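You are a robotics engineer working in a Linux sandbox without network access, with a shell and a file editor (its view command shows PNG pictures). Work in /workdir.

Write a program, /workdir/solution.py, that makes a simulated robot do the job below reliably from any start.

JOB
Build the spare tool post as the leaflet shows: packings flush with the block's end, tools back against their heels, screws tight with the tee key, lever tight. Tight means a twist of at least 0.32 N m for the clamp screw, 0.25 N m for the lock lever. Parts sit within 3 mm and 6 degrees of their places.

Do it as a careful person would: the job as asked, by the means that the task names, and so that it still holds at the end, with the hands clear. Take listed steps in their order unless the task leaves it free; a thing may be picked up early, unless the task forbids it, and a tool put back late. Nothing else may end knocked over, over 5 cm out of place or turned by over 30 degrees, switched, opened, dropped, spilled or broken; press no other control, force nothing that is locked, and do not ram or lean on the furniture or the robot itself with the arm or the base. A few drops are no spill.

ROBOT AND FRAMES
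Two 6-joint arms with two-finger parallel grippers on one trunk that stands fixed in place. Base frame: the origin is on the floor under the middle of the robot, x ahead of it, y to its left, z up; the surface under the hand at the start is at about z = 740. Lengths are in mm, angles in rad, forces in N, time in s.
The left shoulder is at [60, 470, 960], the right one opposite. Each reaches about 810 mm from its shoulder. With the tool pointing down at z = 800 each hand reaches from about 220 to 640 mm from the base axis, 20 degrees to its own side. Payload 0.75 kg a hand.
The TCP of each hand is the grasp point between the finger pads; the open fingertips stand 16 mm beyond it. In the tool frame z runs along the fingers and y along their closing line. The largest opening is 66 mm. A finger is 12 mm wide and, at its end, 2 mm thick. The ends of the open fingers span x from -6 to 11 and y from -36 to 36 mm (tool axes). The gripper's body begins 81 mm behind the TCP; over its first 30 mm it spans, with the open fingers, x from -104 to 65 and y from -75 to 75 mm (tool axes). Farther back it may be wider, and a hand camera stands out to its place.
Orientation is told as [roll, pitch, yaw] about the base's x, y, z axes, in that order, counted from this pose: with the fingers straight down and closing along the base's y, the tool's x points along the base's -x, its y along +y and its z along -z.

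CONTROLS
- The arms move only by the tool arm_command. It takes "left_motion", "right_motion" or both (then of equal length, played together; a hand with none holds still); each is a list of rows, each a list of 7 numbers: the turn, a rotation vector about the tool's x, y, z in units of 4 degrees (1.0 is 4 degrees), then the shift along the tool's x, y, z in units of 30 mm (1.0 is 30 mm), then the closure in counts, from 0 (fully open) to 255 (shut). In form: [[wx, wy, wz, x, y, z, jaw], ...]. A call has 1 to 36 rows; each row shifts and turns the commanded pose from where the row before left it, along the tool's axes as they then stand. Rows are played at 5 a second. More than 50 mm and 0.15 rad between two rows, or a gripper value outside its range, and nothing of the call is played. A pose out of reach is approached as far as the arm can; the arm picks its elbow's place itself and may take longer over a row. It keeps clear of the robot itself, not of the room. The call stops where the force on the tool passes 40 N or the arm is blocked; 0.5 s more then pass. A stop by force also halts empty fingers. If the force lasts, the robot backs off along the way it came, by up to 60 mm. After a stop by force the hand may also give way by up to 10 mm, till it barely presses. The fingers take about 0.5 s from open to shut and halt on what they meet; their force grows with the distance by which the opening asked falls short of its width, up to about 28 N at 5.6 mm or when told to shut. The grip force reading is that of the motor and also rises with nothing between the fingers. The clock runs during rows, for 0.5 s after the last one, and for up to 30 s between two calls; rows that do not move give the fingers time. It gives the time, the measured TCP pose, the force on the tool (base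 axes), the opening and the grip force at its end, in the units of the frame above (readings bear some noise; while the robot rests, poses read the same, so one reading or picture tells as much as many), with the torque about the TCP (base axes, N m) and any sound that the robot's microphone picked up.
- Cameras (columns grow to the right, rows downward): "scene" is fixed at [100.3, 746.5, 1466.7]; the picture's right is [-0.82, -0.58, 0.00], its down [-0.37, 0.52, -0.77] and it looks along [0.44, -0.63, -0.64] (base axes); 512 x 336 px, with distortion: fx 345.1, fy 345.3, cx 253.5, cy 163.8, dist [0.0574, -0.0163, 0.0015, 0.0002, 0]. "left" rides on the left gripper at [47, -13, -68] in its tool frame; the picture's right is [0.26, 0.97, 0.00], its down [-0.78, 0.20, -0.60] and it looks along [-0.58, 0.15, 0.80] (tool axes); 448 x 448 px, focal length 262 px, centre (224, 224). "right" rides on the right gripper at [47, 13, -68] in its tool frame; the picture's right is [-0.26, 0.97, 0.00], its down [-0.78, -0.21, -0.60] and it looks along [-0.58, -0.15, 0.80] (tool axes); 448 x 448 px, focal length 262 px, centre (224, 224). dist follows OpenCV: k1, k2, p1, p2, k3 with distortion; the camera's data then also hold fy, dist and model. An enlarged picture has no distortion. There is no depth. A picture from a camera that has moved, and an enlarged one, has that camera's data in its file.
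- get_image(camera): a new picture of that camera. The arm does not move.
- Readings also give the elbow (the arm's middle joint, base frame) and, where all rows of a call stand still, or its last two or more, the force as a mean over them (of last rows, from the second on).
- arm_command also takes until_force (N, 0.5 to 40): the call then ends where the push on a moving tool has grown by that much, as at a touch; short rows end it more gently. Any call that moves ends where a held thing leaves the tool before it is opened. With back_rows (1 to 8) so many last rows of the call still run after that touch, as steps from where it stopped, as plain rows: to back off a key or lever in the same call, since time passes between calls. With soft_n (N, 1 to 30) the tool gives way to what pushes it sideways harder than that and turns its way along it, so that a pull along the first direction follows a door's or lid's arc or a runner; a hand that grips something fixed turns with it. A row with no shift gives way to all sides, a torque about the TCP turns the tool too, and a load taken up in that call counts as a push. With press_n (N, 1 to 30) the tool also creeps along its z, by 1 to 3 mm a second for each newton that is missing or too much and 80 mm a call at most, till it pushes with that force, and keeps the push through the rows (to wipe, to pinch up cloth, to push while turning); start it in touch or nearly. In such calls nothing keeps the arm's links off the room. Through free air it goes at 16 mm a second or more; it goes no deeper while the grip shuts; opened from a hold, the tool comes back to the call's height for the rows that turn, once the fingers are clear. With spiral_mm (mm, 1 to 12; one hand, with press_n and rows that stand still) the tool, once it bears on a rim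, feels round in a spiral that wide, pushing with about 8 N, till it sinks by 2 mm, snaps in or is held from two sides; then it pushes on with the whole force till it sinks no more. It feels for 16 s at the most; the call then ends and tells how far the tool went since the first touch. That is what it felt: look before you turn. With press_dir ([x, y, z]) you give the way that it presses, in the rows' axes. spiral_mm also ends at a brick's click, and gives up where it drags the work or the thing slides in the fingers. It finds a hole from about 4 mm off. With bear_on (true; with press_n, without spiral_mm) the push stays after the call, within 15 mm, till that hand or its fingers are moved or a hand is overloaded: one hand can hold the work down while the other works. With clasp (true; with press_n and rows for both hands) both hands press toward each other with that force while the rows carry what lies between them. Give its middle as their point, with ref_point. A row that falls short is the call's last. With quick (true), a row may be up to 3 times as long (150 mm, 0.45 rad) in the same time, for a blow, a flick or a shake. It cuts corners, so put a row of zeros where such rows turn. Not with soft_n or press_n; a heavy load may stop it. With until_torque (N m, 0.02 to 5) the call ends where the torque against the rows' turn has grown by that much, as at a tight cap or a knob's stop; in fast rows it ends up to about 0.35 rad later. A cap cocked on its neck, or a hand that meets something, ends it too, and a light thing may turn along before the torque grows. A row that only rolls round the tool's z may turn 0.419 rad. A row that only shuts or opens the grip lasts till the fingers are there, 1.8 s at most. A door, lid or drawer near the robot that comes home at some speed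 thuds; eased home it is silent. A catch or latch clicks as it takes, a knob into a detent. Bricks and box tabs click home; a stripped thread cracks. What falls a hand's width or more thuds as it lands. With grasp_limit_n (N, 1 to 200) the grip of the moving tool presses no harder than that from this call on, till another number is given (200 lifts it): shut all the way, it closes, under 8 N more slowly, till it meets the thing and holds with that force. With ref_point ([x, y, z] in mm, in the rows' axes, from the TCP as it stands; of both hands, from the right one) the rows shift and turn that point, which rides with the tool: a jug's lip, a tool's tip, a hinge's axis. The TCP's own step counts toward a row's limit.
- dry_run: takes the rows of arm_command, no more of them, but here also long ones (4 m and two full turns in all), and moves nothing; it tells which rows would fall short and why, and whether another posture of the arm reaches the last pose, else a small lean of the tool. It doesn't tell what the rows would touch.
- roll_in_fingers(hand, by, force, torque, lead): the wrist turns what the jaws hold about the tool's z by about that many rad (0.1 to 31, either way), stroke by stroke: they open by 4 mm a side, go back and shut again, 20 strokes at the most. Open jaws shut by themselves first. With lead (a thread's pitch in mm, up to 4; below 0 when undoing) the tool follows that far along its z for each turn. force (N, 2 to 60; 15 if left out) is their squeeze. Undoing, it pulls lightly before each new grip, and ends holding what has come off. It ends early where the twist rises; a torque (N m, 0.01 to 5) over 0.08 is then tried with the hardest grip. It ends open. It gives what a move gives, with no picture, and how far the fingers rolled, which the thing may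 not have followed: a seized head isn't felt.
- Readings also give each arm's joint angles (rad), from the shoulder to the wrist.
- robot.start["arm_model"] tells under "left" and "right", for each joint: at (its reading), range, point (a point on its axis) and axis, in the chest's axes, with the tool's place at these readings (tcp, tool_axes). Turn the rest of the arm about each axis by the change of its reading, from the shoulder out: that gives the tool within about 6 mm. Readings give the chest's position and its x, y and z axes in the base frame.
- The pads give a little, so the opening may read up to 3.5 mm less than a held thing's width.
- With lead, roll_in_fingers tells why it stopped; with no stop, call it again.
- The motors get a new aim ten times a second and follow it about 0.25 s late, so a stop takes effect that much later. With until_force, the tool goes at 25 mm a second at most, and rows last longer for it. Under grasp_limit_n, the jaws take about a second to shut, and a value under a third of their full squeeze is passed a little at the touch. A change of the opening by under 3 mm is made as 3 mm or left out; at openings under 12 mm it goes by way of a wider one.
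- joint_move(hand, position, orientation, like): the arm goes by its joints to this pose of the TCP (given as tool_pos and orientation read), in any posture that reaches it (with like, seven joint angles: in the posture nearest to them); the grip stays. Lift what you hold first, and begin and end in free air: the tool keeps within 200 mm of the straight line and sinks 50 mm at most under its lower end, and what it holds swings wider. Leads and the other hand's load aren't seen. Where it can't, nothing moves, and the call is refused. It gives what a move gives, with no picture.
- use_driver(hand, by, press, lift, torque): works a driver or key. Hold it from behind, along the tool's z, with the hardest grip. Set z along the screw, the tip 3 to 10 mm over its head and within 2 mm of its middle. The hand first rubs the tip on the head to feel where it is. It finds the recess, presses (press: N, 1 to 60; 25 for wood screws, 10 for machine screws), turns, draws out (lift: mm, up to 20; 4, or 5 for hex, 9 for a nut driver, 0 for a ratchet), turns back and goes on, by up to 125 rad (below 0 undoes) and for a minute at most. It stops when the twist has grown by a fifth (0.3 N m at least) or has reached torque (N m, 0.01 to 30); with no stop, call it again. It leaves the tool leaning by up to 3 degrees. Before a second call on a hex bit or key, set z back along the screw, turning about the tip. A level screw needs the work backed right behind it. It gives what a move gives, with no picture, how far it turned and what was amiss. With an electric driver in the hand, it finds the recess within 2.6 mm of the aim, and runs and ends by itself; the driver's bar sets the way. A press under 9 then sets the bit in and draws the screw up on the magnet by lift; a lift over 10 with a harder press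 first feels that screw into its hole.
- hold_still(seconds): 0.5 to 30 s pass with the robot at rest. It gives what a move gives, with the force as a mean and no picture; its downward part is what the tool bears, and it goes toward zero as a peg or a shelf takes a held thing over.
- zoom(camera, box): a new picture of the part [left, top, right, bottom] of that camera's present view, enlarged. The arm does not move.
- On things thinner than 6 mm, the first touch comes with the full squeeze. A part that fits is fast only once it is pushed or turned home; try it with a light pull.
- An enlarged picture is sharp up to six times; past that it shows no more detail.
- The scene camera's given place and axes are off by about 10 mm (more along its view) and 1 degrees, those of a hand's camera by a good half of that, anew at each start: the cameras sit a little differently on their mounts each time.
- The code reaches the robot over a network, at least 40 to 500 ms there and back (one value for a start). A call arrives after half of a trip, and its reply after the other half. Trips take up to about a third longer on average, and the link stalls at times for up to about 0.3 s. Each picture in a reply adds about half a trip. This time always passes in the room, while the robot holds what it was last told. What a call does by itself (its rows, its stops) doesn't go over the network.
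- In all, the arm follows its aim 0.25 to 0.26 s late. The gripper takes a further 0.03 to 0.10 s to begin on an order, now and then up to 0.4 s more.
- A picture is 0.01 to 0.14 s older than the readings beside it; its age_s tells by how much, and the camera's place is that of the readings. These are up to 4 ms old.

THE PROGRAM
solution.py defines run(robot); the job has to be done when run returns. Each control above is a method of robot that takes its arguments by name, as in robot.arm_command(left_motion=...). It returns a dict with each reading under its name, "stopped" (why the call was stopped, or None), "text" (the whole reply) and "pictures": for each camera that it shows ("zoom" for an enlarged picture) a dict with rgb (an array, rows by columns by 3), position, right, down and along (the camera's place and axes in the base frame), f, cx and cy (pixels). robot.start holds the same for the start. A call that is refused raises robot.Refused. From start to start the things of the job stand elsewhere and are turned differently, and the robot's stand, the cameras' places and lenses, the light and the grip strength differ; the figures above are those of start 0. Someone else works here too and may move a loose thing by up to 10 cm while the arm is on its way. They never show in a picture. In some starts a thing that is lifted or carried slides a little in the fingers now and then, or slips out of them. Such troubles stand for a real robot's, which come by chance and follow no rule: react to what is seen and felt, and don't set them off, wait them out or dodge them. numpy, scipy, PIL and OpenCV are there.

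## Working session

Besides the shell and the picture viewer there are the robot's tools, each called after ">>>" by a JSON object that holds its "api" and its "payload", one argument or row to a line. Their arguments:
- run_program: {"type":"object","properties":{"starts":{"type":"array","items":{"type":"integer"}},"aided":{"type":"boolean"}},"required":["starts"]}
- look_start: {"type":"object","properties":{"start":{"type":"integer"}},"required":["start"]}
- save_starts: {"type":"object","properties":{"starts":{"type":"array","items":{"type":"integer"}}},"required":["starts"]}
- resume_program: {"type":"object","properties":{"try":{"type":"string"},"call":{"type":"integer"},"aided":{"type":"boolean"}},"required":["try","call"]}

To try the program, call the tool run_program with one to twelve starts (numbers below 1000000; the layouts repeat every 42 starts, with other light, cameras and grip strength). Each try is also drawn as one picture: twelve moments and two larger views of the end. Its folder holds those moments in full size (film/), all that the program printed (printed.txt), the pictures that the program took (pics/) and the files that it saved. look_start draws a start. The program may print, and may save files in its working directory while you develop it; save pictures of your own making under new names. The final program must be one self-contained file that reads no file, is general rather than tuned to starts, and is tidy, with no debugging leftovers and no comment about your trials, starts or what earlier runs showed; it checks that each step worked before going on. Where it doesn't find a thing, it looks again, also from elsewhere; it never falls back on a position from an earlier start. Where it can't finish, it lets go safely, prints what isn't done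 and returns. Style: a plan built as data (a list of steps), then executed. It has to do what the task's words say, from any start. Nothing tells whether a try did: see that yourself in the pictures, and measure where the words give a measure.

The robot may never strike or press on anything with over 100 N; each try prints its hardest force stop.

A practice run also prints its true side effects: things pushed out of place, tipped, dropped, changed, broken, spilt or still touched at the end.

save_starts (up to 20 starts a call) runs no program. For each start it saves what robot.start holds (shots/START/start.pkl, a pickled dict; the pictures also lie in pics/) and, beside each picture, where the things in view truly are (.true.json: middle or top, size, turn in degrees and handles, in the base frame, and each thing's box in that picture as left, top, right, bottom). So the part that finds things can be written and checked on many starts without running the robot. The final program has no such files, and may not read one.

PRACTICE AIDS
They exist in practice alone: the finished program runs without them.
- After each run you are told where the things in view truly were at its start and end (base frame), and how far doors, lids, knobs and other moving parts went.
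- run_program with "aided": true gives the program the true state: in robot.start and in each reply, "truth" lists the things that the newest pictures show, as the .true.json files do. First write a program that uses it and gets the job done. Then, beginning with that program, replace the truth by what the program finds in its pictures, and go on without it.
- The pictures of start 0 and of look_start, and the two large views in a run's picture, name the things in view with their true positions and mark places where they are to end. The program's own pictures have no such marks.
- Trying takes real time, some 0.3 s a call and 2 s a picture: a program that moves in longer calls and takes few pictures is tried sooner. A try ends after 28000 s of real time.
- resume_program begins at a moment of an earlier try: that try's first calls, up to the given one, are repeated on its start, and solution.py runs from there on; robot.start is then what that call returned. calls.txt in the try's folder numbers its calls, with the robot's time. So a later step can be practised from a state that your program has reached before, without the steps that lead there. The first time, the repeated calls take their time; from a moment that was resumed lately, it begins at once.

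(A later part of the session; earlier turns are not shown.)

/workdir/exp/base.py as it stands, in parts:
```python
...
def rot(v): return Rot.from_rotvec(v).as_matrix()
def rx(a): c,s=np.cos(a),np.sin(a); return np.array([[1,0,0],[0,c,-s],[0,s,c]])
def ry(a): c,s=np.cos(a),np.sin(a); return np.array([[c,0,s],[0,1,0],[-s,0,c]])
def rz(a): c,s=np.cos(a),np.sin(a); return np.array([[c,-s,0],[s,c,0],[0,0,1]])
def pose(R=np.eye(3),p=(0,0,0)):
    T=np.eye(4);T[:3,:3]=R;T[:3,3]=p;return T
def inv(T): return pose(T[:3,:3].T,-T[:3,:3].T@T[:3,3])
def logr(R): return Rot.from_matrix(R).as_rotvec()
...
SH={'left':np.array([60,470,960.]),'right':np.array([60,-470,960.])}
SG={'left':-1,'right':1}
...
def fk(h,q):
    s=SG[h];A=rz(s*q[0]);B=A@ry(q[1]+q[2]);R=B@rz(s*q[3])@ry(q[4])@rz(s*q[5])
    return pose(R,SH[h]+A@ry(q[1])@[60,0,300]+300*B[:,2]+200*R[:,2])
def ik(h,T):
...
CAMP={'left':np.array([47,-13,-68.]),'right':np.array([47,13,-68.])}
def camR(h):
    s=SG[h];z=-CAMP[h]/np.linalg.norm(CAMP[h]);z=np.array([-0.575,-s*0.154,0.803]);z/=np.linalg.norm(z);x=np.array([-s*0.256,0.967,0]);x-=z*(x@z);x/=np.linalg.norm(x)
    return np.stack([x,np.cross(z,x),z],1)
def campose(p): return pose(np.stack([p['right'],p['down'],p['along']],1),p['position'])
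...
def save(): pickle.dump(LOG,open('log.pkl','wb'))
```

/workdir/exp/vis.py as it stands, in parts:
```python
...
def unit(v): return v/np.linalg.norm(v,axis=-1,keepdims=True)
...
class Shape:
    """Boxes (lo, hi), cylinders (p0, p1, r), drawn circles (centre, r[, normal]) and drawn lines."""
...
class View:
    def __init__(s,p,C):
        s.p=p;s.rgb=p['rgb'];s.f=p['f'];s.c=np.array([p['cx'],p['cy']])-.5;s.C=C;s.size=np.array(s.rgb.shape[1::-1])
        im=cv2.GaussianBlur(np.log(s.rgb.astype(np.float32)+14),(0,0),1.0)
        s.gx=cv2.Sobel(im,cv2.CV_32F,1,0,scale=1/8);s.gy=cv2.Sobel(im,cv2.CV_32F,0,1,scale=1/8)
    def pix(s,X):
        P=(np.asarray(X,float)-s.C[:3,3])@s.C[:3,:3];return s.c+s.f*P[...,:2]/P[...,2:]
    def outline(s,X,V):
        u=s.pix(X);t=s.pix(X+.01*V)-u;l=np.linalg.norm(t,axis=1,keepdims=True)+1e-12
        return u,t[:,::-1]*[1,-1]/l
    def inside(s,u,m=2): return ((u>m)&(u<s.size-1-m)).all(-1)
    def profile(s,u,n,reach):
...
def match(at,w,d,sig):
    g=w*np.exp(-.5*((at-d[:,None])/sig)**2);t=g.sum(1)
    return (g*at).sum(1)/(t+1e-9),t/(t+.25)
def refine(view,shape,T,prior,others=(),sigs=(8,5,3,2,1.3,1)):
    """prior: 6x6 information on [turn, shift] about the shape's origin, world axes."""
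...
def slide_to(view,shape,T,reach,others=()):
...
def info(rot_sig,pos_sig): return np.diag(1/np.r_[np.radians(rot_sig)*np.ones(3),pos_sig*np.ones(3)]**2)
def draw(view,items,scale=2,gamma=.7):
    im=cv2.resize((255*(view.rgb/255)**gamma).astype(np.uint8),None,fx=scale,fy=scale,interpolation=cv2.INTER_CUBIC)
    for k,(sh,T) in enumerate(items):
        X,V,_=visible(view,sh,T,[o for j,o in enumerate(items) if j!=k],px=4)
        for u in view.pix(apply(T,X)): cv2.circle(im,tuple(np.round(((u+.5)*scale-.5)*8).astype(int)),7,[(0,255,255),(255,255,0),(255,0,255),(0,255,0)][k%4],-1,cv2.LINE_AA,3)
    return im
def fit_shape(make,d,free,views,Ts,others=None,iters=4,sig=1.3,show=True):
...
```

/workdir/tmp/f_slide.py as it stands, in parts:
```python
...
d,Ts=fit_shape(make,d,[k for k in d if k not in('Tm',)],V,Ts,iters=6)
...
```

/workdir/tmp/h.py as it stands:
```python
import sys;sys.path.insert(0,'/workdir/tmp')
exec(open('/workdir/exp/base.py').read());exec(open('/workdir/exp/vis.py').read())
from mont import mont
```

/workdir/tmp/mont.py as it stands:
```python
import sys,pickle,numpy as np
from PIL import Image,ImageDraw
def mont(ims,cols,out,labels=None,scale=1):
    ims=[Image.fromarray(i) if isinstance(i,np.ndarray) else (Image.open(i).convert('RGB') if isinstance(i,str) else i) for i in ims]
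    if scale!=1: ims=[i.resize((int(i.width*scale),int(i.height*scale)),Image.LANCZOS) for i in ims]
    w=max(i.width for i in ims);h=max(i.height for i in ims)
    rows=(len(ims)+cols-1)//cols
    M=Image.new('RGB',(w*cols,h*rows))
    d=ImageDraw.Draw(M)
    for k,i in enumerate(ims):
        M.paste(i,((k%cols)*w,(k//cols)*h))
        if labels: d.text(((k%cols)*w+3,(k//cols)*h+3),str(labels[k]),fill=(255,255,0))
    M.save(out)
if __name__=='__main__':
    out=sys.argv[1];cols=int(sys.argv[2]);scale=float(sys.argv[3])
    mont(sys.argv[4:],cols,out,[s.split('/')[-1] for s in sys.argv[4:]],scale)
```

>>> {"api": "run_program", "payload": {
  "starts": [0,1,2,3],
  "aided": true
}}

```text
start 0: the program ran to its end; ended at 23 s after 18 calls; force stops 0; side effects: none; picture: runs/011_start0/film.png
truly, at the start (base frame, mm): bronze pivot sleeve middle [442.0, 23.0, 764.0], turned 88.0 degrees; seating ring middle [723.0, 318.0, 744.0], turned 32.0 degrees; slotted tool block middle [529.0, 233.0, 761.0], turned 90.0 degrees; heeled packing middle [431.0, 447.0, 748.0], turned -113.0 degrees; green lathe tool middle [679.0, 426.0, 746.0], turned -100.0 degrees; heeled packing middle [402.0, 303.0, 748.0], turned 177.0 degrees; green lathe tool middle [540.0, 388.0, 746.0], turned -107.0 degrees; tall post collar middle [542.0, -382.0, 754.0], turned 34.0 degrees; brass thrust washer middle [659.0, -107.0, 762.0], turned -126.0 degrees; clamp screw middle [412.0, -49.0, 745.0], turned -64.0 degrees; clamp screw middle [546.0, -171.0, 745.0], turned -115.0 degrees; clamp screw middle [367.0, -268.0, 745.0], turned 87.0 degrees; clamp screw middle [370.0, -354.0, 745.0], turned 96.0 degrees; lock lever middle [650.0, -264.0, 751.0], turned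 -16.0 degrees; screw block middle [450.0, -280.0, 751.0], turned -90.0 degrees; washer peg middle [659.0, -107.0, 752.0], turned -126.0 degrees
truly, at the end (base frame, mm): bronze pivot sleeve middle [442.0, 23.0, 764.0], turned 88.0 degrees; seating ring middle [723.0, 318.0, 744.0], turned 32.0 degrees; slotted tool block middle [529.0, 233.0, 761.0], turned 90.0 degrees; heeled packing middle [431.0, 447.0, 748.0], turned -113.0 degrees; green lathe tool middle [679.0, 426.0, 746.0], turned -100.0 degrees; heeled packing middle [402.0, 303.0, 748.0], turned 177.0 degrees; green lathe tool middle [540.0, 388.0, 746.0], turned -107.0 degrees; clamp screw middle [412.0, -49.0, 745.0], turned -64.0 degrees; lock lever middle [650.0, -264.0, 751.0], turned -16.0 degrees; screw block middle [450.0, -280.0, 751.0], turned -90.0 degrees; packing rest middle [450.0, 360.0, 747.0], turned -90.0 degrees; red tee key middle [690.0, -361.0, 799.0], turned -66.0 degrees; key block middle [690.0, -361.0, 757.0], turned -66.0 degrees; washer peg middle [659.0, -107.0, 752.0], turned -126.0 degrees

start 1: the program ran to its end; ended at 17 s after 18 calls; force stops 0; side effects: none; picture: runs/011_start1/film.png
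truly, at the start (base frame, mm): bronze pivot sleeve middle [318.0, 27.0, 764.0], turned 170.0 degrees; seating ring middle [374.0, -84.0, 744.0], turned 79.0 degrees; slotted tool block middle [363.0, 148.0, 761.0], turned 24.0 degrees; heeled packing middle [421.0, 425.0, 748.0], turned 73.0 degrees; green lathe tool middle [731.0, 282.0, 746.0], turned -29.0 degrees; heeled packing middle [339.0, 325.0, 748.0], turned 136.0 degrees; green lathe tool middle [503.0, 311.0, 746.0], turned -60.0 degrees; tall post collar middle [328.0, -252.0, 754.0], turned 21.0 degrees; brass thrust washer middle [373.0, -180.0, 762.0], turned -55.0 degrees; clamp screw middle [504.0, -311.0, 745.0], turned -159.0 degrees; clamp screw middle [460.0, -343.0, 745.0], turned -81.0 degrees; clamp screw middle [345.0, -383.0, 745.0], turned 144.0 degrees; clamp screw middle [412.0, -492.0, 745.0], turned -95.0 degrees; lock lever middle [601.0, -270.0, 751.0], turned 164.0 degrees; packing rest middle [400.0, 310.0, 747.0], turned -90.0 degrees; washer peg middle [373.0, -180.0, 752.0], turned -55.0 degrees
truly, at the end (base frame, mm): bronze pivot sleeve middle [318.0, 27.0, 764.0], turned 170.0 degrees; seating ring middle [374.0, -84.0, 744.0], turned 79.0 degrees; slotted tool block middle [363.0, 148.0, 761.0], turned 24.0 degrees; green lathe tool middle [731.0, 282.0, 746.0], turned -29.0 degrees; heeled packing middle [339.0, 325.0, 748.0], turned 136.0 degrees; green lathe tool middle [503.0, 311.0, 746.0], turned -60.0 degrees; tall post collar middle [328.0, -252.0, 754.0], turned 21.0 degrees; brass thrust washer middle [373.0, -180.0, 762.0], turned -55.0 degrees; clamp screw middle [504.0, -311.0, 745.0], turned -159.0 degrees; clamp screw middle [460.0, -343.0, 745.0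], turned -81.0 degrees; clamp screw middle [345.0, -383.0, 745.0], turned 144.0 degrees; clamp screw middle [412.0, -492.0, 745.0], turned -95.0 degrees; lock lever middle [601.0, -270.0, 751.0], turned 164.0 degrees; red tee key middle [520.0, -400.0, 799.0], turned -89.0 degrees; screw block middle [400.0, -330.0, 751.0], turned -90.0 degrees; packing rest middle [400.0, 310.0, 747.0], turned -90.0 degrees

start 2: the program ran to its end; ended at 21 s after 18 calls; force stops 0; side effects: none; picture: runs/011_start2/film.png
truly, at the start (base frame, mm): bronze pivot sleeve middle [280.0, 77.0, 764.0], turned -25.0 degrees; seating ring middle [418.0, 291.0, 744.0], turned 42.0 degrees; slotted tool block middle [311.0, 159.0, 761.0], turned -125.0 degrees; heeled packing middle [313.0, 408.0, 758.0], turned -132.0 degrees; green lathe tool middle [499.0, 500.0, 746.0], turned 163.0 degrees; heeled packing middle [270.0, 300.0, 748.0], turned 148.0 degrees; green lathe tool middle [510.0, 351.0, 746.0], turned 136.0 degrees; tall post collar middle [451.0, 201.0, 754.0], turned -41.0 degrees; brass thrust washer middle [383.0, -95.0, 762.0], turned -57.0 degrees; clamp screw middle [312.0, -7.0, 745.0], turned 110.0 degrees; clamp screw middle [433.0, -240.0, 745.0], turned -59.0 degrees; clamp screw middle [288.0, -202.0, 745.0], turned 133.0 degrees; clamp screw middle [269.0, -139.0, 745.0], turned 43.0 degrees; lock lever middle [555.0, -114.0, 751.0], turned -61.0 degrees; washer peg middle [383.0, -95.0, 752.0], turned -57.0 degrees; screw block middle [350.0, -230.0, 751.0], turned -90.0 degrees
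truly, at the end (base frame, mm): bronze pivot sleeve middle [280.0, 77.0, 764.0], turned -25.0 degrees; seating ring middle [418.0, 291.0, 744.0], turned 42.0 degrees; slotted tool block middle [311.0, 159.0, 761.0], turned -125.0 degrees; heeled packing middle [313.0, 408.0, 758.0], turned -132.0 degrees; green lathe tool middle [499.0, 500.0, 746.0], turned 163.0 degrees; heeled packing middle [270.0, 300.0, 748.0], turned 148.0 degrees; green lathe tool middle [510.0, 351.0, 746.0], turned 136.0 degrees; tall post collar middle [451.0, 201.0, 754.0], turned -41.0 degrees; brass thrust washer middle [383.0, -95.0, 762.0], turned -57.0 degrees; clamp screw middle [312.0, -7.0, 745.0], turned 110.0 degrees; lock lever middle [555.0, -114.0, 751.0], turned -61.0 degrees; red tee key middle [635.0, -302.0, 799.0], turned -97.0 degrees; screw block middle [350.0, -230.0, 751.0], turned -90.0 degrees; key block middle [635.0, -302.0, 757.0], turned -97.0 degrees; packing rest middle [303.0, 427.0, 747.0], turned -59.0 degrees; washer peg middle [383.0, -95.0, 752.0], turned -57.0 degrees

start 3: the program ran to its end; ended at 22 s after 18 calls; force stops 0; side effects: none; picture: runs/011_start3/film.png
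truly, at the start (base frame, mm): bronze pivot sleeve middle [526.0, 402.0, 764.0], turned -176.0 degrees; seating ring middle [406.0, 340.0, 744.0], turned -102.0 degrees; slotted tool block middle [500.0, 279.0, 761.0], turned 165.0 degrees; heeled packing middle [424.0, 574.0, 748.0], turned -17.0 degrees; green lathe tool middle [601.0, 488.0, 746.0], turned 94.0 degrees; heeled packing middle [427.0, 461.0, 761.0], turned -58.0 degrees; green lathe tool middle [622.0, 432.0, 746.0], turned -110.0 degrees; tall post collar middle [363.0, 90.0, 754.0], turned 147.0 degrees; brass thrust washer middle [508.0, -73.0, 762.0], turned -66.0 degrees; clamp screw middle [443.0, -57.0, 745.0], turned 9.0 degrees; clamp screw middle [322.0, -161.0, 745.0], turned -92.0 degrees; clamp screw middle [332.0, -103.0, 745.0], turned -50.0 degrees; clamp screw middle [376.0, -313.0, 745.0], turned -149.0 degrees; lock lever middle [616.0, -155.0, 751.0], turned 10.0 degrees; screw block middle [400.0, -180.0, 751.0], turned -90.0 degrees; packing rest middle [454.0, 506.0, 747.0], turned -89.0 degrees
truly, at the end (base frame, mm): bronze pivot sleeve middle [526.0, 402.0, 764.0], turned -176.0 degrees; seating ring middle [406.0, 340.0, 744.0], turned -102.0 degrees; slotted tool block middle [500.0, 279.0, 761.0], turned 165.0 degrees; heeled packing middle [424.0, 574.0, 748.0], turned -17.0 degrees; green lathe tool middle [601.0, 488.0, 746.0], turned 94.0 degrees; heeled packing middle [427.0, 461.0, 761.0], turned -58.0 degrees; green lathe tool middle [622.0, 432.0, 746.0], turned -110.0 degrees; tall post collar middle [363.0, 90.0, 754.0], turned 147.0 degrees; brass thrust washer middle [508.0, -73.0, 762.0], turned -66.0 degrees; clamp screw middle [443.0, -57.0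, 745.0], turned 9.0 degrees; clamp screw middle [322.0, -161.0, 745.0], turned -92.0 degrees; clamp screw middle [332.0, -103.0, 745.0], turned -50.0 degrees; clamp screw middle [376.0, -313.0, 745.0], turned -149.0 degrees; lock lever middle [616.0, -155.0, 751.0], turned 10.0 degrees; red tee key middle [686.0, -245.0, 799.0], turned -87.0 degrees; screw block middle [400.0, -180.0, 751.0], turned -90.0 degrees
```

```bash
cd /workdir; ls -la --time-style=full-iso runs/01[1-4]*/log.pkl
```

```text
-rw-r--r-- 1 agent agent 4841725 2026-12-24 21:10:25.842056903 +0000 runs/011_start0/log.pkl
-rw-r--r-- 1 agent agent 4841717 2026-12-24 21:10:24.753644265 +0000 runs/011_start1/log.pkl
-rw-r--r-- 1 agent agent 4841101 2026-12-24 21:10:26.013720796 +0000 runs/011_start2/log.pkl
-rw-r--r-- 1 agent agent 4841713 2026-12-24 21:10:24.096210992 +0000 runs/011_start3/log.pkl
```

```bash
cd /workdir
cat > tmp/f_fing2.py <<'EOF'
exec(open('tmp/h.py').read())
from scipy.optimize import least_squares
G=[]
for s in range(4):
    L=pickle.load(open(f'runs/011_start{s}/log.pkl','rb'))
    for h in SH: G.append((h,[p for p in L if p['h']==h]))
d0=dict(ax=6.5,az=16.5,bx=-3.4,bz=16.5,Ax=17.,Ay=0.,Bx=-18.,By=0.,oy=2.,ox=6.5,Ox=17.,Oy=17.,px=1.5,pz=-3.5,Ix=9.,Jx=-11.,y0=0.)
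K=list(d0)
def lines(d,op):
    g=type('G',(),d);out=[]
    a=np.array([g.ax,0,g.az]);b=np.array([g.bx,0,g.bz]);A=np.array([g.Ax,g.Ay,-30]);B=np.array([g.Bx,g.By,-45]);pp=np.array([g.px,g.Ay*.4,g.pz])
    for s in (-1,1):
        for l in [(a,b),(a,A),(b,B),((g.ox,g.oy,g.az),(g.Ox,g.Oy,-30)),(pp,(g.Ix,g.Ay,-35)),(pp,(g.Jx,g.By,-45))]:
            out.append((np.array(l)+[0,op/2+g.y0,0])*[1,s,1])
    return out
def pts(d,op):
    t=(np.arange(14)+.5)/14;Ls=lines(d,op)
    return np.concatenate([a+np.outer(t,b-a) for a,b in Ls]),np.concatenate([np.tile(unit(b-a),(14,1)) for a,b in Ls])
def mount(h,m): return pose(camR(h),CAMP[h])@pose(rot(m[:3]),m[3:])
Vs=[[View(p,np.eye(4)) for p in ps[:3]] for h,ps in G]
x=np.r_[[d0[k] for k in K],np.zeros(6*len(G))];n_=len(K)
for gi,(h,ps) in enumerate(G):
    best=None
    for dz in (-10,-5,0,5,10):
        v=Vs[gi][0];v.C=mount(h,[0,0,0,0,0,dz]);sh=Shape(lines=lines(d0,ps[0]['open']))
        T=slide_to(v,sh,np.eye(4),40);T,H,s,n=refine(v,sh,T,info(.5,5))
        if best is None or s>best[0]: best=(s,inv(mount(h,np.zeros(6)))@inv(T)@v.C)
    x[n_+6*gi:][:6]=np.r_[logr(best[1][:3,:3]),best[1][:3,3]];print(h,round(best[0],2),x[n_+6*gi:][:6])
for sig in (5,4,3,2,1.5,1,1):
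    d=dict(zip(K,x));Ms=[]
    for gi,(h,ps) in enumerate(G):
        for v in Vs[gi]:
            v.C=mount(h,x[n_+6*gi:][:6]);X,V=pts(d,v.p['open']);u,n=v.outline(X,V);ok=v.inside(u,8)
            if v.p['open']<40: ok&=(X[:,1]*SG[h]<0)|(X[:,2]>-5)
            at,w=v.profile(u[ok],n[ok],int(3*sig+2));m,k=match(at,w,np.zeros(ok.sum()),sig);Ms.append((gi,v,ok,u[ok]+n[ok]*m[:,None],n[ok],np.sqrt(k)))
    def res(x):
        d=dict(zip(K,x));r=[];P={}
        for gi,v,ok,u,n,k in Ms:
            v.C=mount(G[gi][0],x[n_+6*gi:][:6]);o=round(v.p['open'],1)
            if o not in P: P[o]=pts(d,o)[0]
            r.append(k*((v.pix(P[o][ok])-u)*n).sum(1))
        r.append((x[n_:].reshape(-1,6)/[.01,.01,.01,3,3,6]).ravel());r.append([((d['az']+d['bz'])/2-16)*10,(d['az']-d['bz'])*10]);r.append((x[:n_]-[d0[k] for k in K])/10)
        return np.concatenate(r)
    s=least_squares(res,x,x_scale='jac',max_nfev=5);x=s.x
print({k:round(float(v),2) for k,v in zip(K,x)},np.std(s.fun));print(x[n_:].reshape(-1,6)*[57,57,57,1,1,1])
d=dict(zip(K,x));res(x)
mont([draw(v,[(Shape(lines=lines(d,v.p['open'])),np.eye(4))],1.1,.5) for v in Vs[1]+Vs[4]],3,'tmp/m.png')
EOF
time python3 tmp/f_fing2.py
```

```text
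left 0.62 [ 0.01  0.01  0.01 -1.52 -3.19 -3.38]
right 0.64 [ 0.01  0.01 -0.01  3.17  5.21  7.67]
left 0.65 [ 0.02 -0.    0.01  2.18  3.27 -4.12]
right 0.59 [ 0.01 -0.   -0.02 -0.89  1.63  0.93]
left 0.64 [ 0.02 -0.01  0.01  4.69 -2.82 15.04]
right 0.66 [ 0.   -0.   -0.01 -1.89  6.21 14.29]
left 0.65 [ 0.02  0.    0.01  5.43 -2.93  5.42]
right 0.61 [ 0.02 -0.   -0.    2.6   0.72 -5.66]
{'ax': 7.97, 'az': 16.0, 'bx': -2.15, 'bz': 16.0, 'Ax': 16.53, 'Ay': 4.93, 'Bx': -23.64, 'By': 5.86, 'oy': 2.24, 'ox': 7.45, 'Ox': 16.93, 'Oy': 21.83, 'px': 1.24, 'pz': -1.53, 'Ix': 8.29, 'Jx': -13.57, 'y0': -0.05} 0.333492834769885
[[ -0.19  -0.03   0.19  -1.25  -4.58  -8.27]
 [ -0.43   0.04  -0.05   5.07   4.42   2.85]
 [  0.06  -0.31   0.52   2.08   3.26 -12.02]
 [  0.14  -0.21  -0.79  -0.25   1.45  -5.09]
 [ -0.01  -0.7    0.25   5.08  -3.87  10.48]
 [ -0.07  -0.25  -0.26  -1.29   6.53   9.63]
 [ -0.3   -0.14   0.02   5.64  -4.22  -0.53]
 [  0.61   0.07   0.35   3.06   0.82 -12.58]]
real	0m13.575s
user	0m15.772s
sys	0m0.850s
```

View /workdir/tmp/m.png

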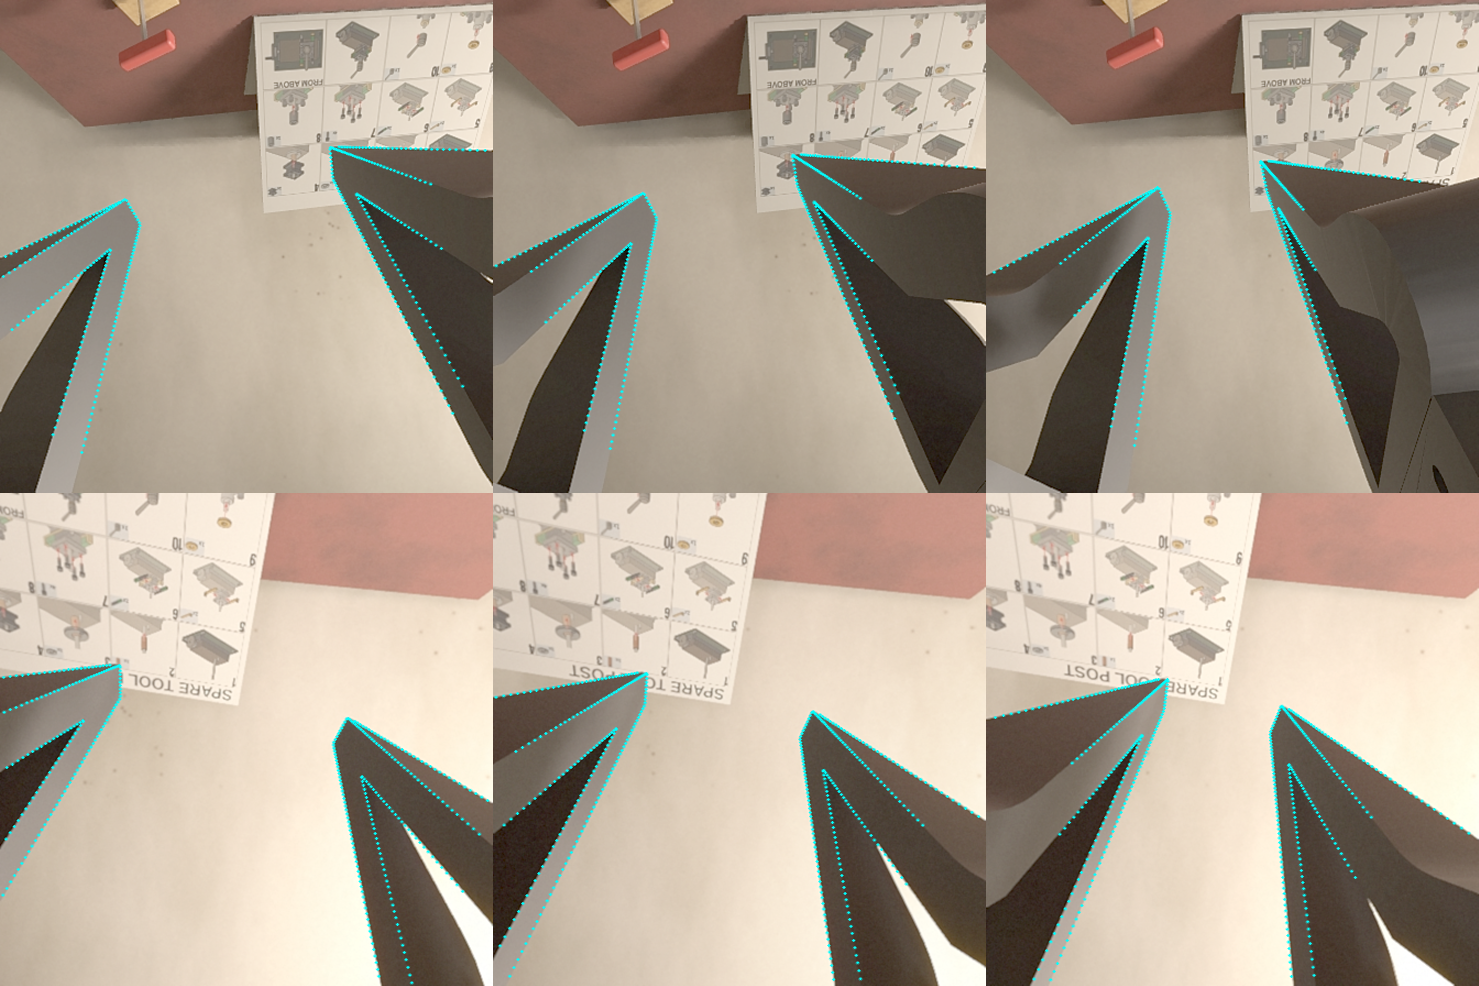

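```bash
cd /workdir; python3 - <<'EOF'
import re
s=open('exp/vis.py').read()
s=s.replace("""        im=cv2.GaussianBlur(np.log(s.rgb.astype(np.float32)+14),(0,0),1.0)
        s.gx=cv2.Sobel(im,cv2.CV_32F,1,0,scale=1/8);s.gy=cv2.Sobel(im,cv2.CV_32F,0,1,scale=1/8)""","""        im=cv2.GaussianBlur(s.rgb.astype(np.float32),(0,0),1.0);lev=cv2.GaussianBlur(im.mean(2),(0,0),5)[...,None]+14
        s.gx=cv2.Sobel(im,cv2.CV_32F,1,0,scale=1/8)/lev;s.gy=cv2.Sobel(im,cv2.CV_32F,0,1,scale=1/8)/lev""")
open('exp/vis.py','w').write(s)
EOF
python3 tmp/f_slide.py | head -1
cat > tmp/f_parts.py <<'EOF'
exec(open('tmp/h.py').read())
L=pickle.load(open('runs/009_start0/log.pkl','rb'))+[p for p in pickle.load(open('runs/010_start0/log.pkl','rb')) if p['tag']=='ring']
CAL={'left':([0.25,-0.17,0.38,-1.67,1.44,-0.82],[0.1,0.32,0.35],[-3.36,-3.34,-9.44]),'right':([1.17,-0.17,0.15,-2.98,0.58,-0.06],[0.16,-0.28,-0.37],[7.09,5.6,2.54])}
def truecam(p):
    h=p['h'];o,r,t=CAL[h];CM=pose(camR(h),CAMP[h]);q=ik(h,campose(p)@inv(CM))
    return fk(h,q+np.radians(o))@CM@pose(rot(np.radians(r)),t)
def G(d): return type('G',(),d)
def block(d):
    g=G(d);return Shape(boxes=[((-28,-26,0),(28,26,g.z1)),((-g.w,-26,g.z1),(g.w,26,g.z2)),((-28,-26,g.z2),(28,26,42))],
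      circles=[((0,0,42),g.r1),((0,0,42-g.c1),g.r2)]+[((x*g.hx,y*g.hy,z),r) for x in (-1,1) for y in (-1,1) for z,r in ((42,g.r3),(42-g.c2,g.r4))])
def ring(d):
    g=G(d);return Shape(cyls=[((0,0,0),(0,0,g.h),27)],circles=[((0,0,g.h),g.r1),((0,0,g.h-1.2),g.r2),((19,0,g.h),g.r3),((19,0,g.h-1.2),g.r4)])
def pack(d):
    g=G(d);return Shape(boxes=[((-g.w,-39,0),(g.w,39,g.t)),((-g.w,-39,g.t),(g.w,-39+g.l,g.h))])
def tool(d):
    g=G(d);return Shape(boxes=[((-6,-48,0),(6,g.g,12)),((-6,g.g,0),(6,g.e,12))],lines=[((g.a,g.e,12),(g.tx,48,12)),((g.b,g.e,12),(g.tx,48,12))])
def rest(d):
    g=G(d);return Shape(boxes=[((-42,-22,0),(42,22,g.t)),((-42,-22,g.t),(42,-g.w,14)),((-42,g.w,g.t),(42,22,14))])
def sleeve(d):
    g=G(d);return Shape(tubes=[((0,0,0),(0,0,47),9)],circles=[((0,0,.5),9),((0,0,47),9),((0,0,48),g.r0),((0,0,48),g.r1),((0,0,47),g.r2)])
def collar(d):
    g=G(d);return Shape(cyls=[((0,0,0),(0,0,27.7),12)],circles=[((0,0,28),g.r1),((0,0,26.8),g.r2)])
def screw(d):
    g=G(d);return Shape(cyls=[((0,0,g.l),(0,0,30),6.5)],tubes=[((0,0,g.t),(0,0,g.l),g.r)],circles=[((0,0,0),g.r0),((0,0,30),g.r1)])
def sblock(d):
    g=G(d);return Shape(boxes=[((-85,-22,0),(85,22,22))],circles=[((x,0,22),g.r) for x in (-g.b,-g.a,g.a,g.b)])
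def lever(d):
    g=G(d);return Shape(cyls=[((0,0,0),(0,0,g.h),15),((0,10,g.z0),(0,g.y1,g.z1),g.r)],circles=[((0,0,g.m),15),((0,0,g.h2),g.r2),((0,0,0),g.r1)],tubes=[((0,0,g.h),(0,0,g.h2),g.r2)])
def peg(d):
    g=G(d);return Shape(boxes=[((-22,-22,0),(22,22,g.h))],cyls=[((0,0,20),(0,0,25),14)],circles=[((0,0,25),g.r1),((0,0,24),g.r2)])
def key(d):
    g=G(d);return Shape(boxes=[((-g.a,-g.b,0),(g.a,g.b,34)),((-36,-g.w,g.z),(36,g.w,112))],tubes=[((0,0,34),(0,0,g.z),g.r)],circles=[((0,0,34),g.r1)])
rad=np.radians
def P(x,y,yaw,z=740): return pose(rz(rad(yaw)),(x-4,y+2,z))
J={'block':(block,dict(z1=9,z2=33,w=14,r1=10.5,r2=9.4,c1=1.2,hx=21,hy=16,r3=5,r4=4,c2=1.2),[P(529,233,90)]),
'ring':(ring,dict(h=8,r1=10.5,r2=9.4,r3=5,r4=3.8),[P(723,318,32+a) for a in (0,90,180,270)]),
'pack':(pack,dict(w=6,t=4,l=7,h=17),[P(402,303,177+a) for a in (0,180)]),
'tool':(tool,dict(g=-18,e=36,a=-6,b=3,tx=-5),[P(540,388,-107+a) for a in (0,180)]),
'rest':(rest,dict(t=4,w=13),[P(450,360,-90)]),
'sleeve':(sleeve,dict(r0=8,r1=6.5,r2=5.5),[P(442,23,0)]),
'collar':(collar,dict(r1=6.5,r2=5.5),[P(542,-382,0)]),
'screw':(screw,dict(l=22,t=1,r=3.9,r0=3,r1=3.3),[P(367,-268,87+a,745)@pose(rx(rad(81)))@pose(p=(0,0,-15)) for a in (0,90,180,270)]),
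'sblock':(sblock,dict(r=4.5,a=22,b=66),[P(450,-280,-90)]),
'lever':(lever,dict(h=27,h2=30,r2=12,m=18,r1=6,z0=22,y1=66,z1=40,r=4.3),[P(650,-264,-16+a,755)@pose(ry(rad(b)))@pose(p=(0,-26.5,-22)) for a in (0,90,180,270) for b in (90,-90)]),
'washer':(peg,dict(h=14,r1=6.5,r2=4),[P(659,-107,-126)]),
'key':(key,dict(a=25,b=25,w=7,z=98,r=3.2,r1=4.5),[P(690,-361,-66)])}
ims=[]
for tag in sys.argv[1:]:
    make,d,T0s=J[tag];V=[View(p,truecam(p)) for p in L if p['tag']==tag];sh=make(d);Ts=[]
    for v in V:
        c=[refine(v,sh,slide_to(v,sh,T,60),info(3,4),sigs=(10,8,5,3,2,1.3,1)) for T in T0s];k=np.argmax([x[2] for x in c]);Ts.append(c[k][0])
    print(tag,k);d,Ts=fit_shape(make,d,list(d),V,Ts,iters=8,sig=1.5)
    for T in Ts: print('  ',T[:3,3],np.degrees(Rot.from_matrix(T[:3,:3]).as_euler('xyz')))
    ims+=[draw(v,[(make(d),T)],1.15) for v,T in list(zip(V,Ts))[:3]]
mont(ims,3,'tmp/m.png')
EOF
time python3 tmp/f_parts.py block pack tool ring sleeve 2>&1 | grep -v -e '^sd'
```

```text
{'Tw': 36.01, 'Tp': 41.96, 'Tm': -108.0, 'Bz': -25.11, 'Pw': 62.26, 'Pm': -130.48, 'Pp': 62.18, 'Pb': -53.4, 'Pz': -46.13, 'Lw': 29.08, 'Lm': -116.31, 'Lp': 47.41, 'stud': 96.94, 'sr': 4.76, 'tr': 3.97, 'px': -19.04, 'py': 0.39, 'pz': 14.64, 'pr': 2.96, 'ptr': 2.82, 'bw': 50.35, 'bp': 50.4, 'bm': -118.83, 'bz': -40.6, 'br': 6.23, 'w0': -118.77, 'w1': -130.76, 'w2': -139.91, 'wz': -12.99, 'wr': 16.94, 'wr2': 24.35} 
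block 0
{'z1': 9.69, 'z2': 31.34, 'w': 14.51, 'r1': 9.81, 'r2': 9.4, 'c1': 1.2, 'hx': 21.32, 'hy': 14.17, 'r3': 4.31, 'r4': 4.0, 'c2': 1.2} 
scores [0.82 0.82 0.7 ]
   [523.17 234.38 741.63] [ 0.21  0.31 90.23]
   [524.01 234.18 741.39] [ 0.12  0.59 90.19]
   [523.07 235.08 741.73] [-0.22  0.18 90.32]
pack 0
{'w': 5.93, 't': 4.7, 'l': 6.7, 'h': 16.89} 
scores [0.93 0.94 0.91 0.93]
   [395.93 303.72 740.99] [  0.73   0.16 176.71]
   [396.28 303.83 741.56] [  0.52   0.05 176.9 ]
   [395.37 304.99 741.99] [ -0.05   0.31 177.07]
   [396.1  303.5  740.51] [  1.18   0.53 176.82]
tool 0
{'g': -17.53, 'e': 35.37, 'a': -6.33, 'b': 5.11, 'tx': -5.83} 
scores [0.82 0.87 0.91 0.88]
   [534.83 389.48 737.76] [   0.71   -1.32 -106.66]
   [535.36 391.31 738.55] [   0.62   -0.73 -107.05]
   [533.91 388.36 738.71] [   0.68   -1.1  -106.1 ]
   [534.68 391.37 736.57] [  -3.21    4.43 -106.58]
ring 3
{'h': 7.48, 'r1': 10.26, 'r2': 9.4, 'r3': 4.89, 'r4': 3.8} 
scores [0.86 0.87]
   [717.12 320.64 742.16] [ -0.22  -0.2  -57.55]
   [717.88 320.32 741.53] [ -0.16  -0.43 -57.2 ]
sleeve 0
{'r0': 7.82, 'r1': 6.24, 'r2': 5.34} 
scores [0.87]
   [437.59  24.03 742.97] [-0.09 -0.13  0.  ]
real	0m6.900s
user	0m6.891s
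sys	0m0.208s
```

View /workdir/tmp/m.png

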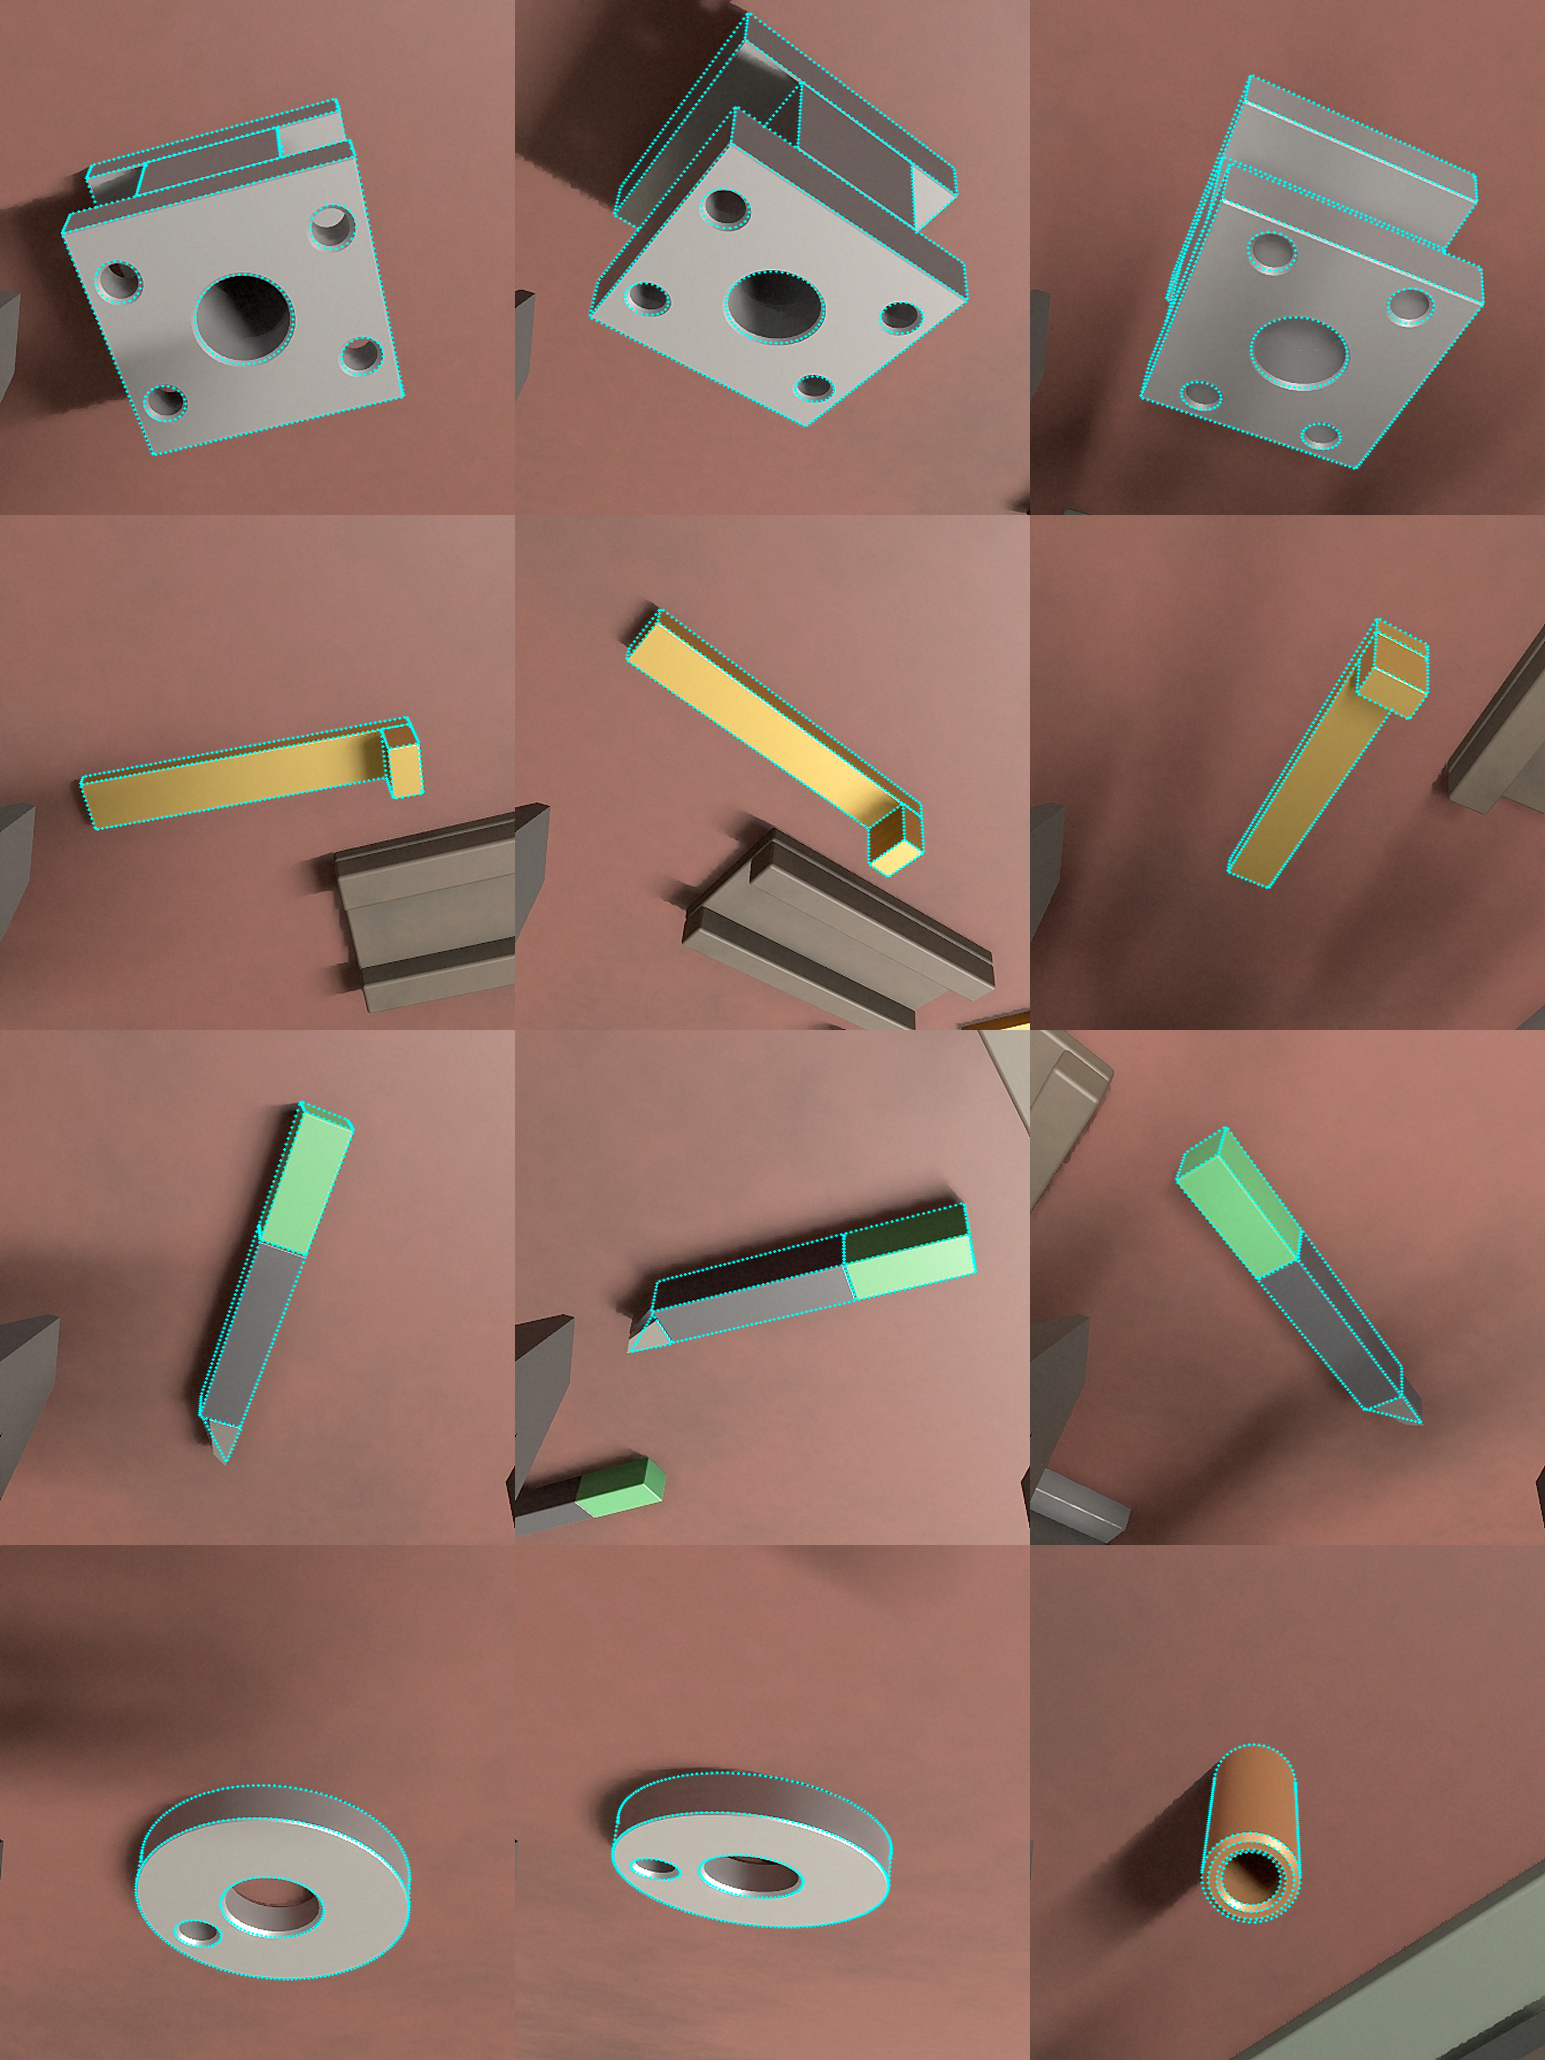

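```bash
cd /workdir; python3 tmp/f_parts.py screw lever key washer collar sblock rest 2>&1 | grep -v -e '^sd'; python3 - <<'EOF'
from PIL import Image
im=Image.open('/workdir/tmp/m.png');im.resize((int(im.width*.75),int(im.height*.75)),Image.LANCZOS).save('/workdir/tmp/m.png')
EOF
```

```text
screw 2
{'l': 21.77, 't': 1.0, 'r': 4.07, 'r0': 1.49, 'r1': 3.42} 
scores [0.26 0.34 0.24 0.26]
   [ 378.18 -270.88  742.72] [ 74.21   1.26 -86.98]
   [ 349.16 -259.04  731.35] [81.09  0.72 91.69]
   [ 381.08 -272.92  740.51] [ 80.04   0.91 -87.81]
   [ 378.57 -266.87  757.29] [ 84.98   0.91 -83.86]
lever 7
{'h': 27.58, 'h2': 30.89, 'r2': 10.5, 'm': 18.16, 'r1': 6.52, 'z0': 21.5, 'y1': 66.79, 'z1': 40.96, 'r': 4.4} 
scores [0.69 0.72 0.64]
   [ 618.29 -275.61  753.91] [-105.55  -81.54   -1.16]
   [ 616.48 -272.66  751.48] [-101.39  -82.78   -5.32]
   [ 617.68 -278.03  751.36] [-96.06 -82.91 -11.22]
key 0
{'a': 27.59, 'b': 27.17, 'w': 6.71, 'z': 99.26, 'r': 1.36, 'r1': 6.43} 
scores [0.65 0.52]
   [ 682.72 -367.24  745.18] [  0.06  -0.39 -65.37]
   [ 698.1  -353.29  728.02] [  4.     3.81 -63.73]
washer 0
{'h': 11.66, 'r1': 5.75, 'r2': 4.0} 
scores [0.86]
   [ 656.16 -103.87  740.51] [   0.08   -0.43 -125.54]
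collar 0
{'r1': 6.38, 'r2': 5.5} 
scores [0.92 0.93]
   [ 539.57 -380.91  740.68] [-0.03  0.15  0.  ]
   [ 540.23 -380.51  740.44] [0.08 0.35 0.  ]
sblock 0
{'r': 3.61, 'a': 22.0, 'b': 65.98} 
scores [0.77 0.88]
   [ 446.44 -278.41  740.61] [  0.59  -0.69 -89.88]
   [ 446.48 -278.31  741.07] [ -0.4   -0.43 -89.58]
rest 0
{'t': 5.39, 'w': 12.41} 
scores [0.88 0.84 0.87]
   [445.18 360.95 738.49] [  0.61  -0.68 -89.84]
   [445.88 362.09 738.66] [ -0.13   0.05 -89.37]
   [444.11 360.44 739.24] [  0.82  -0.35 -89.64]
```

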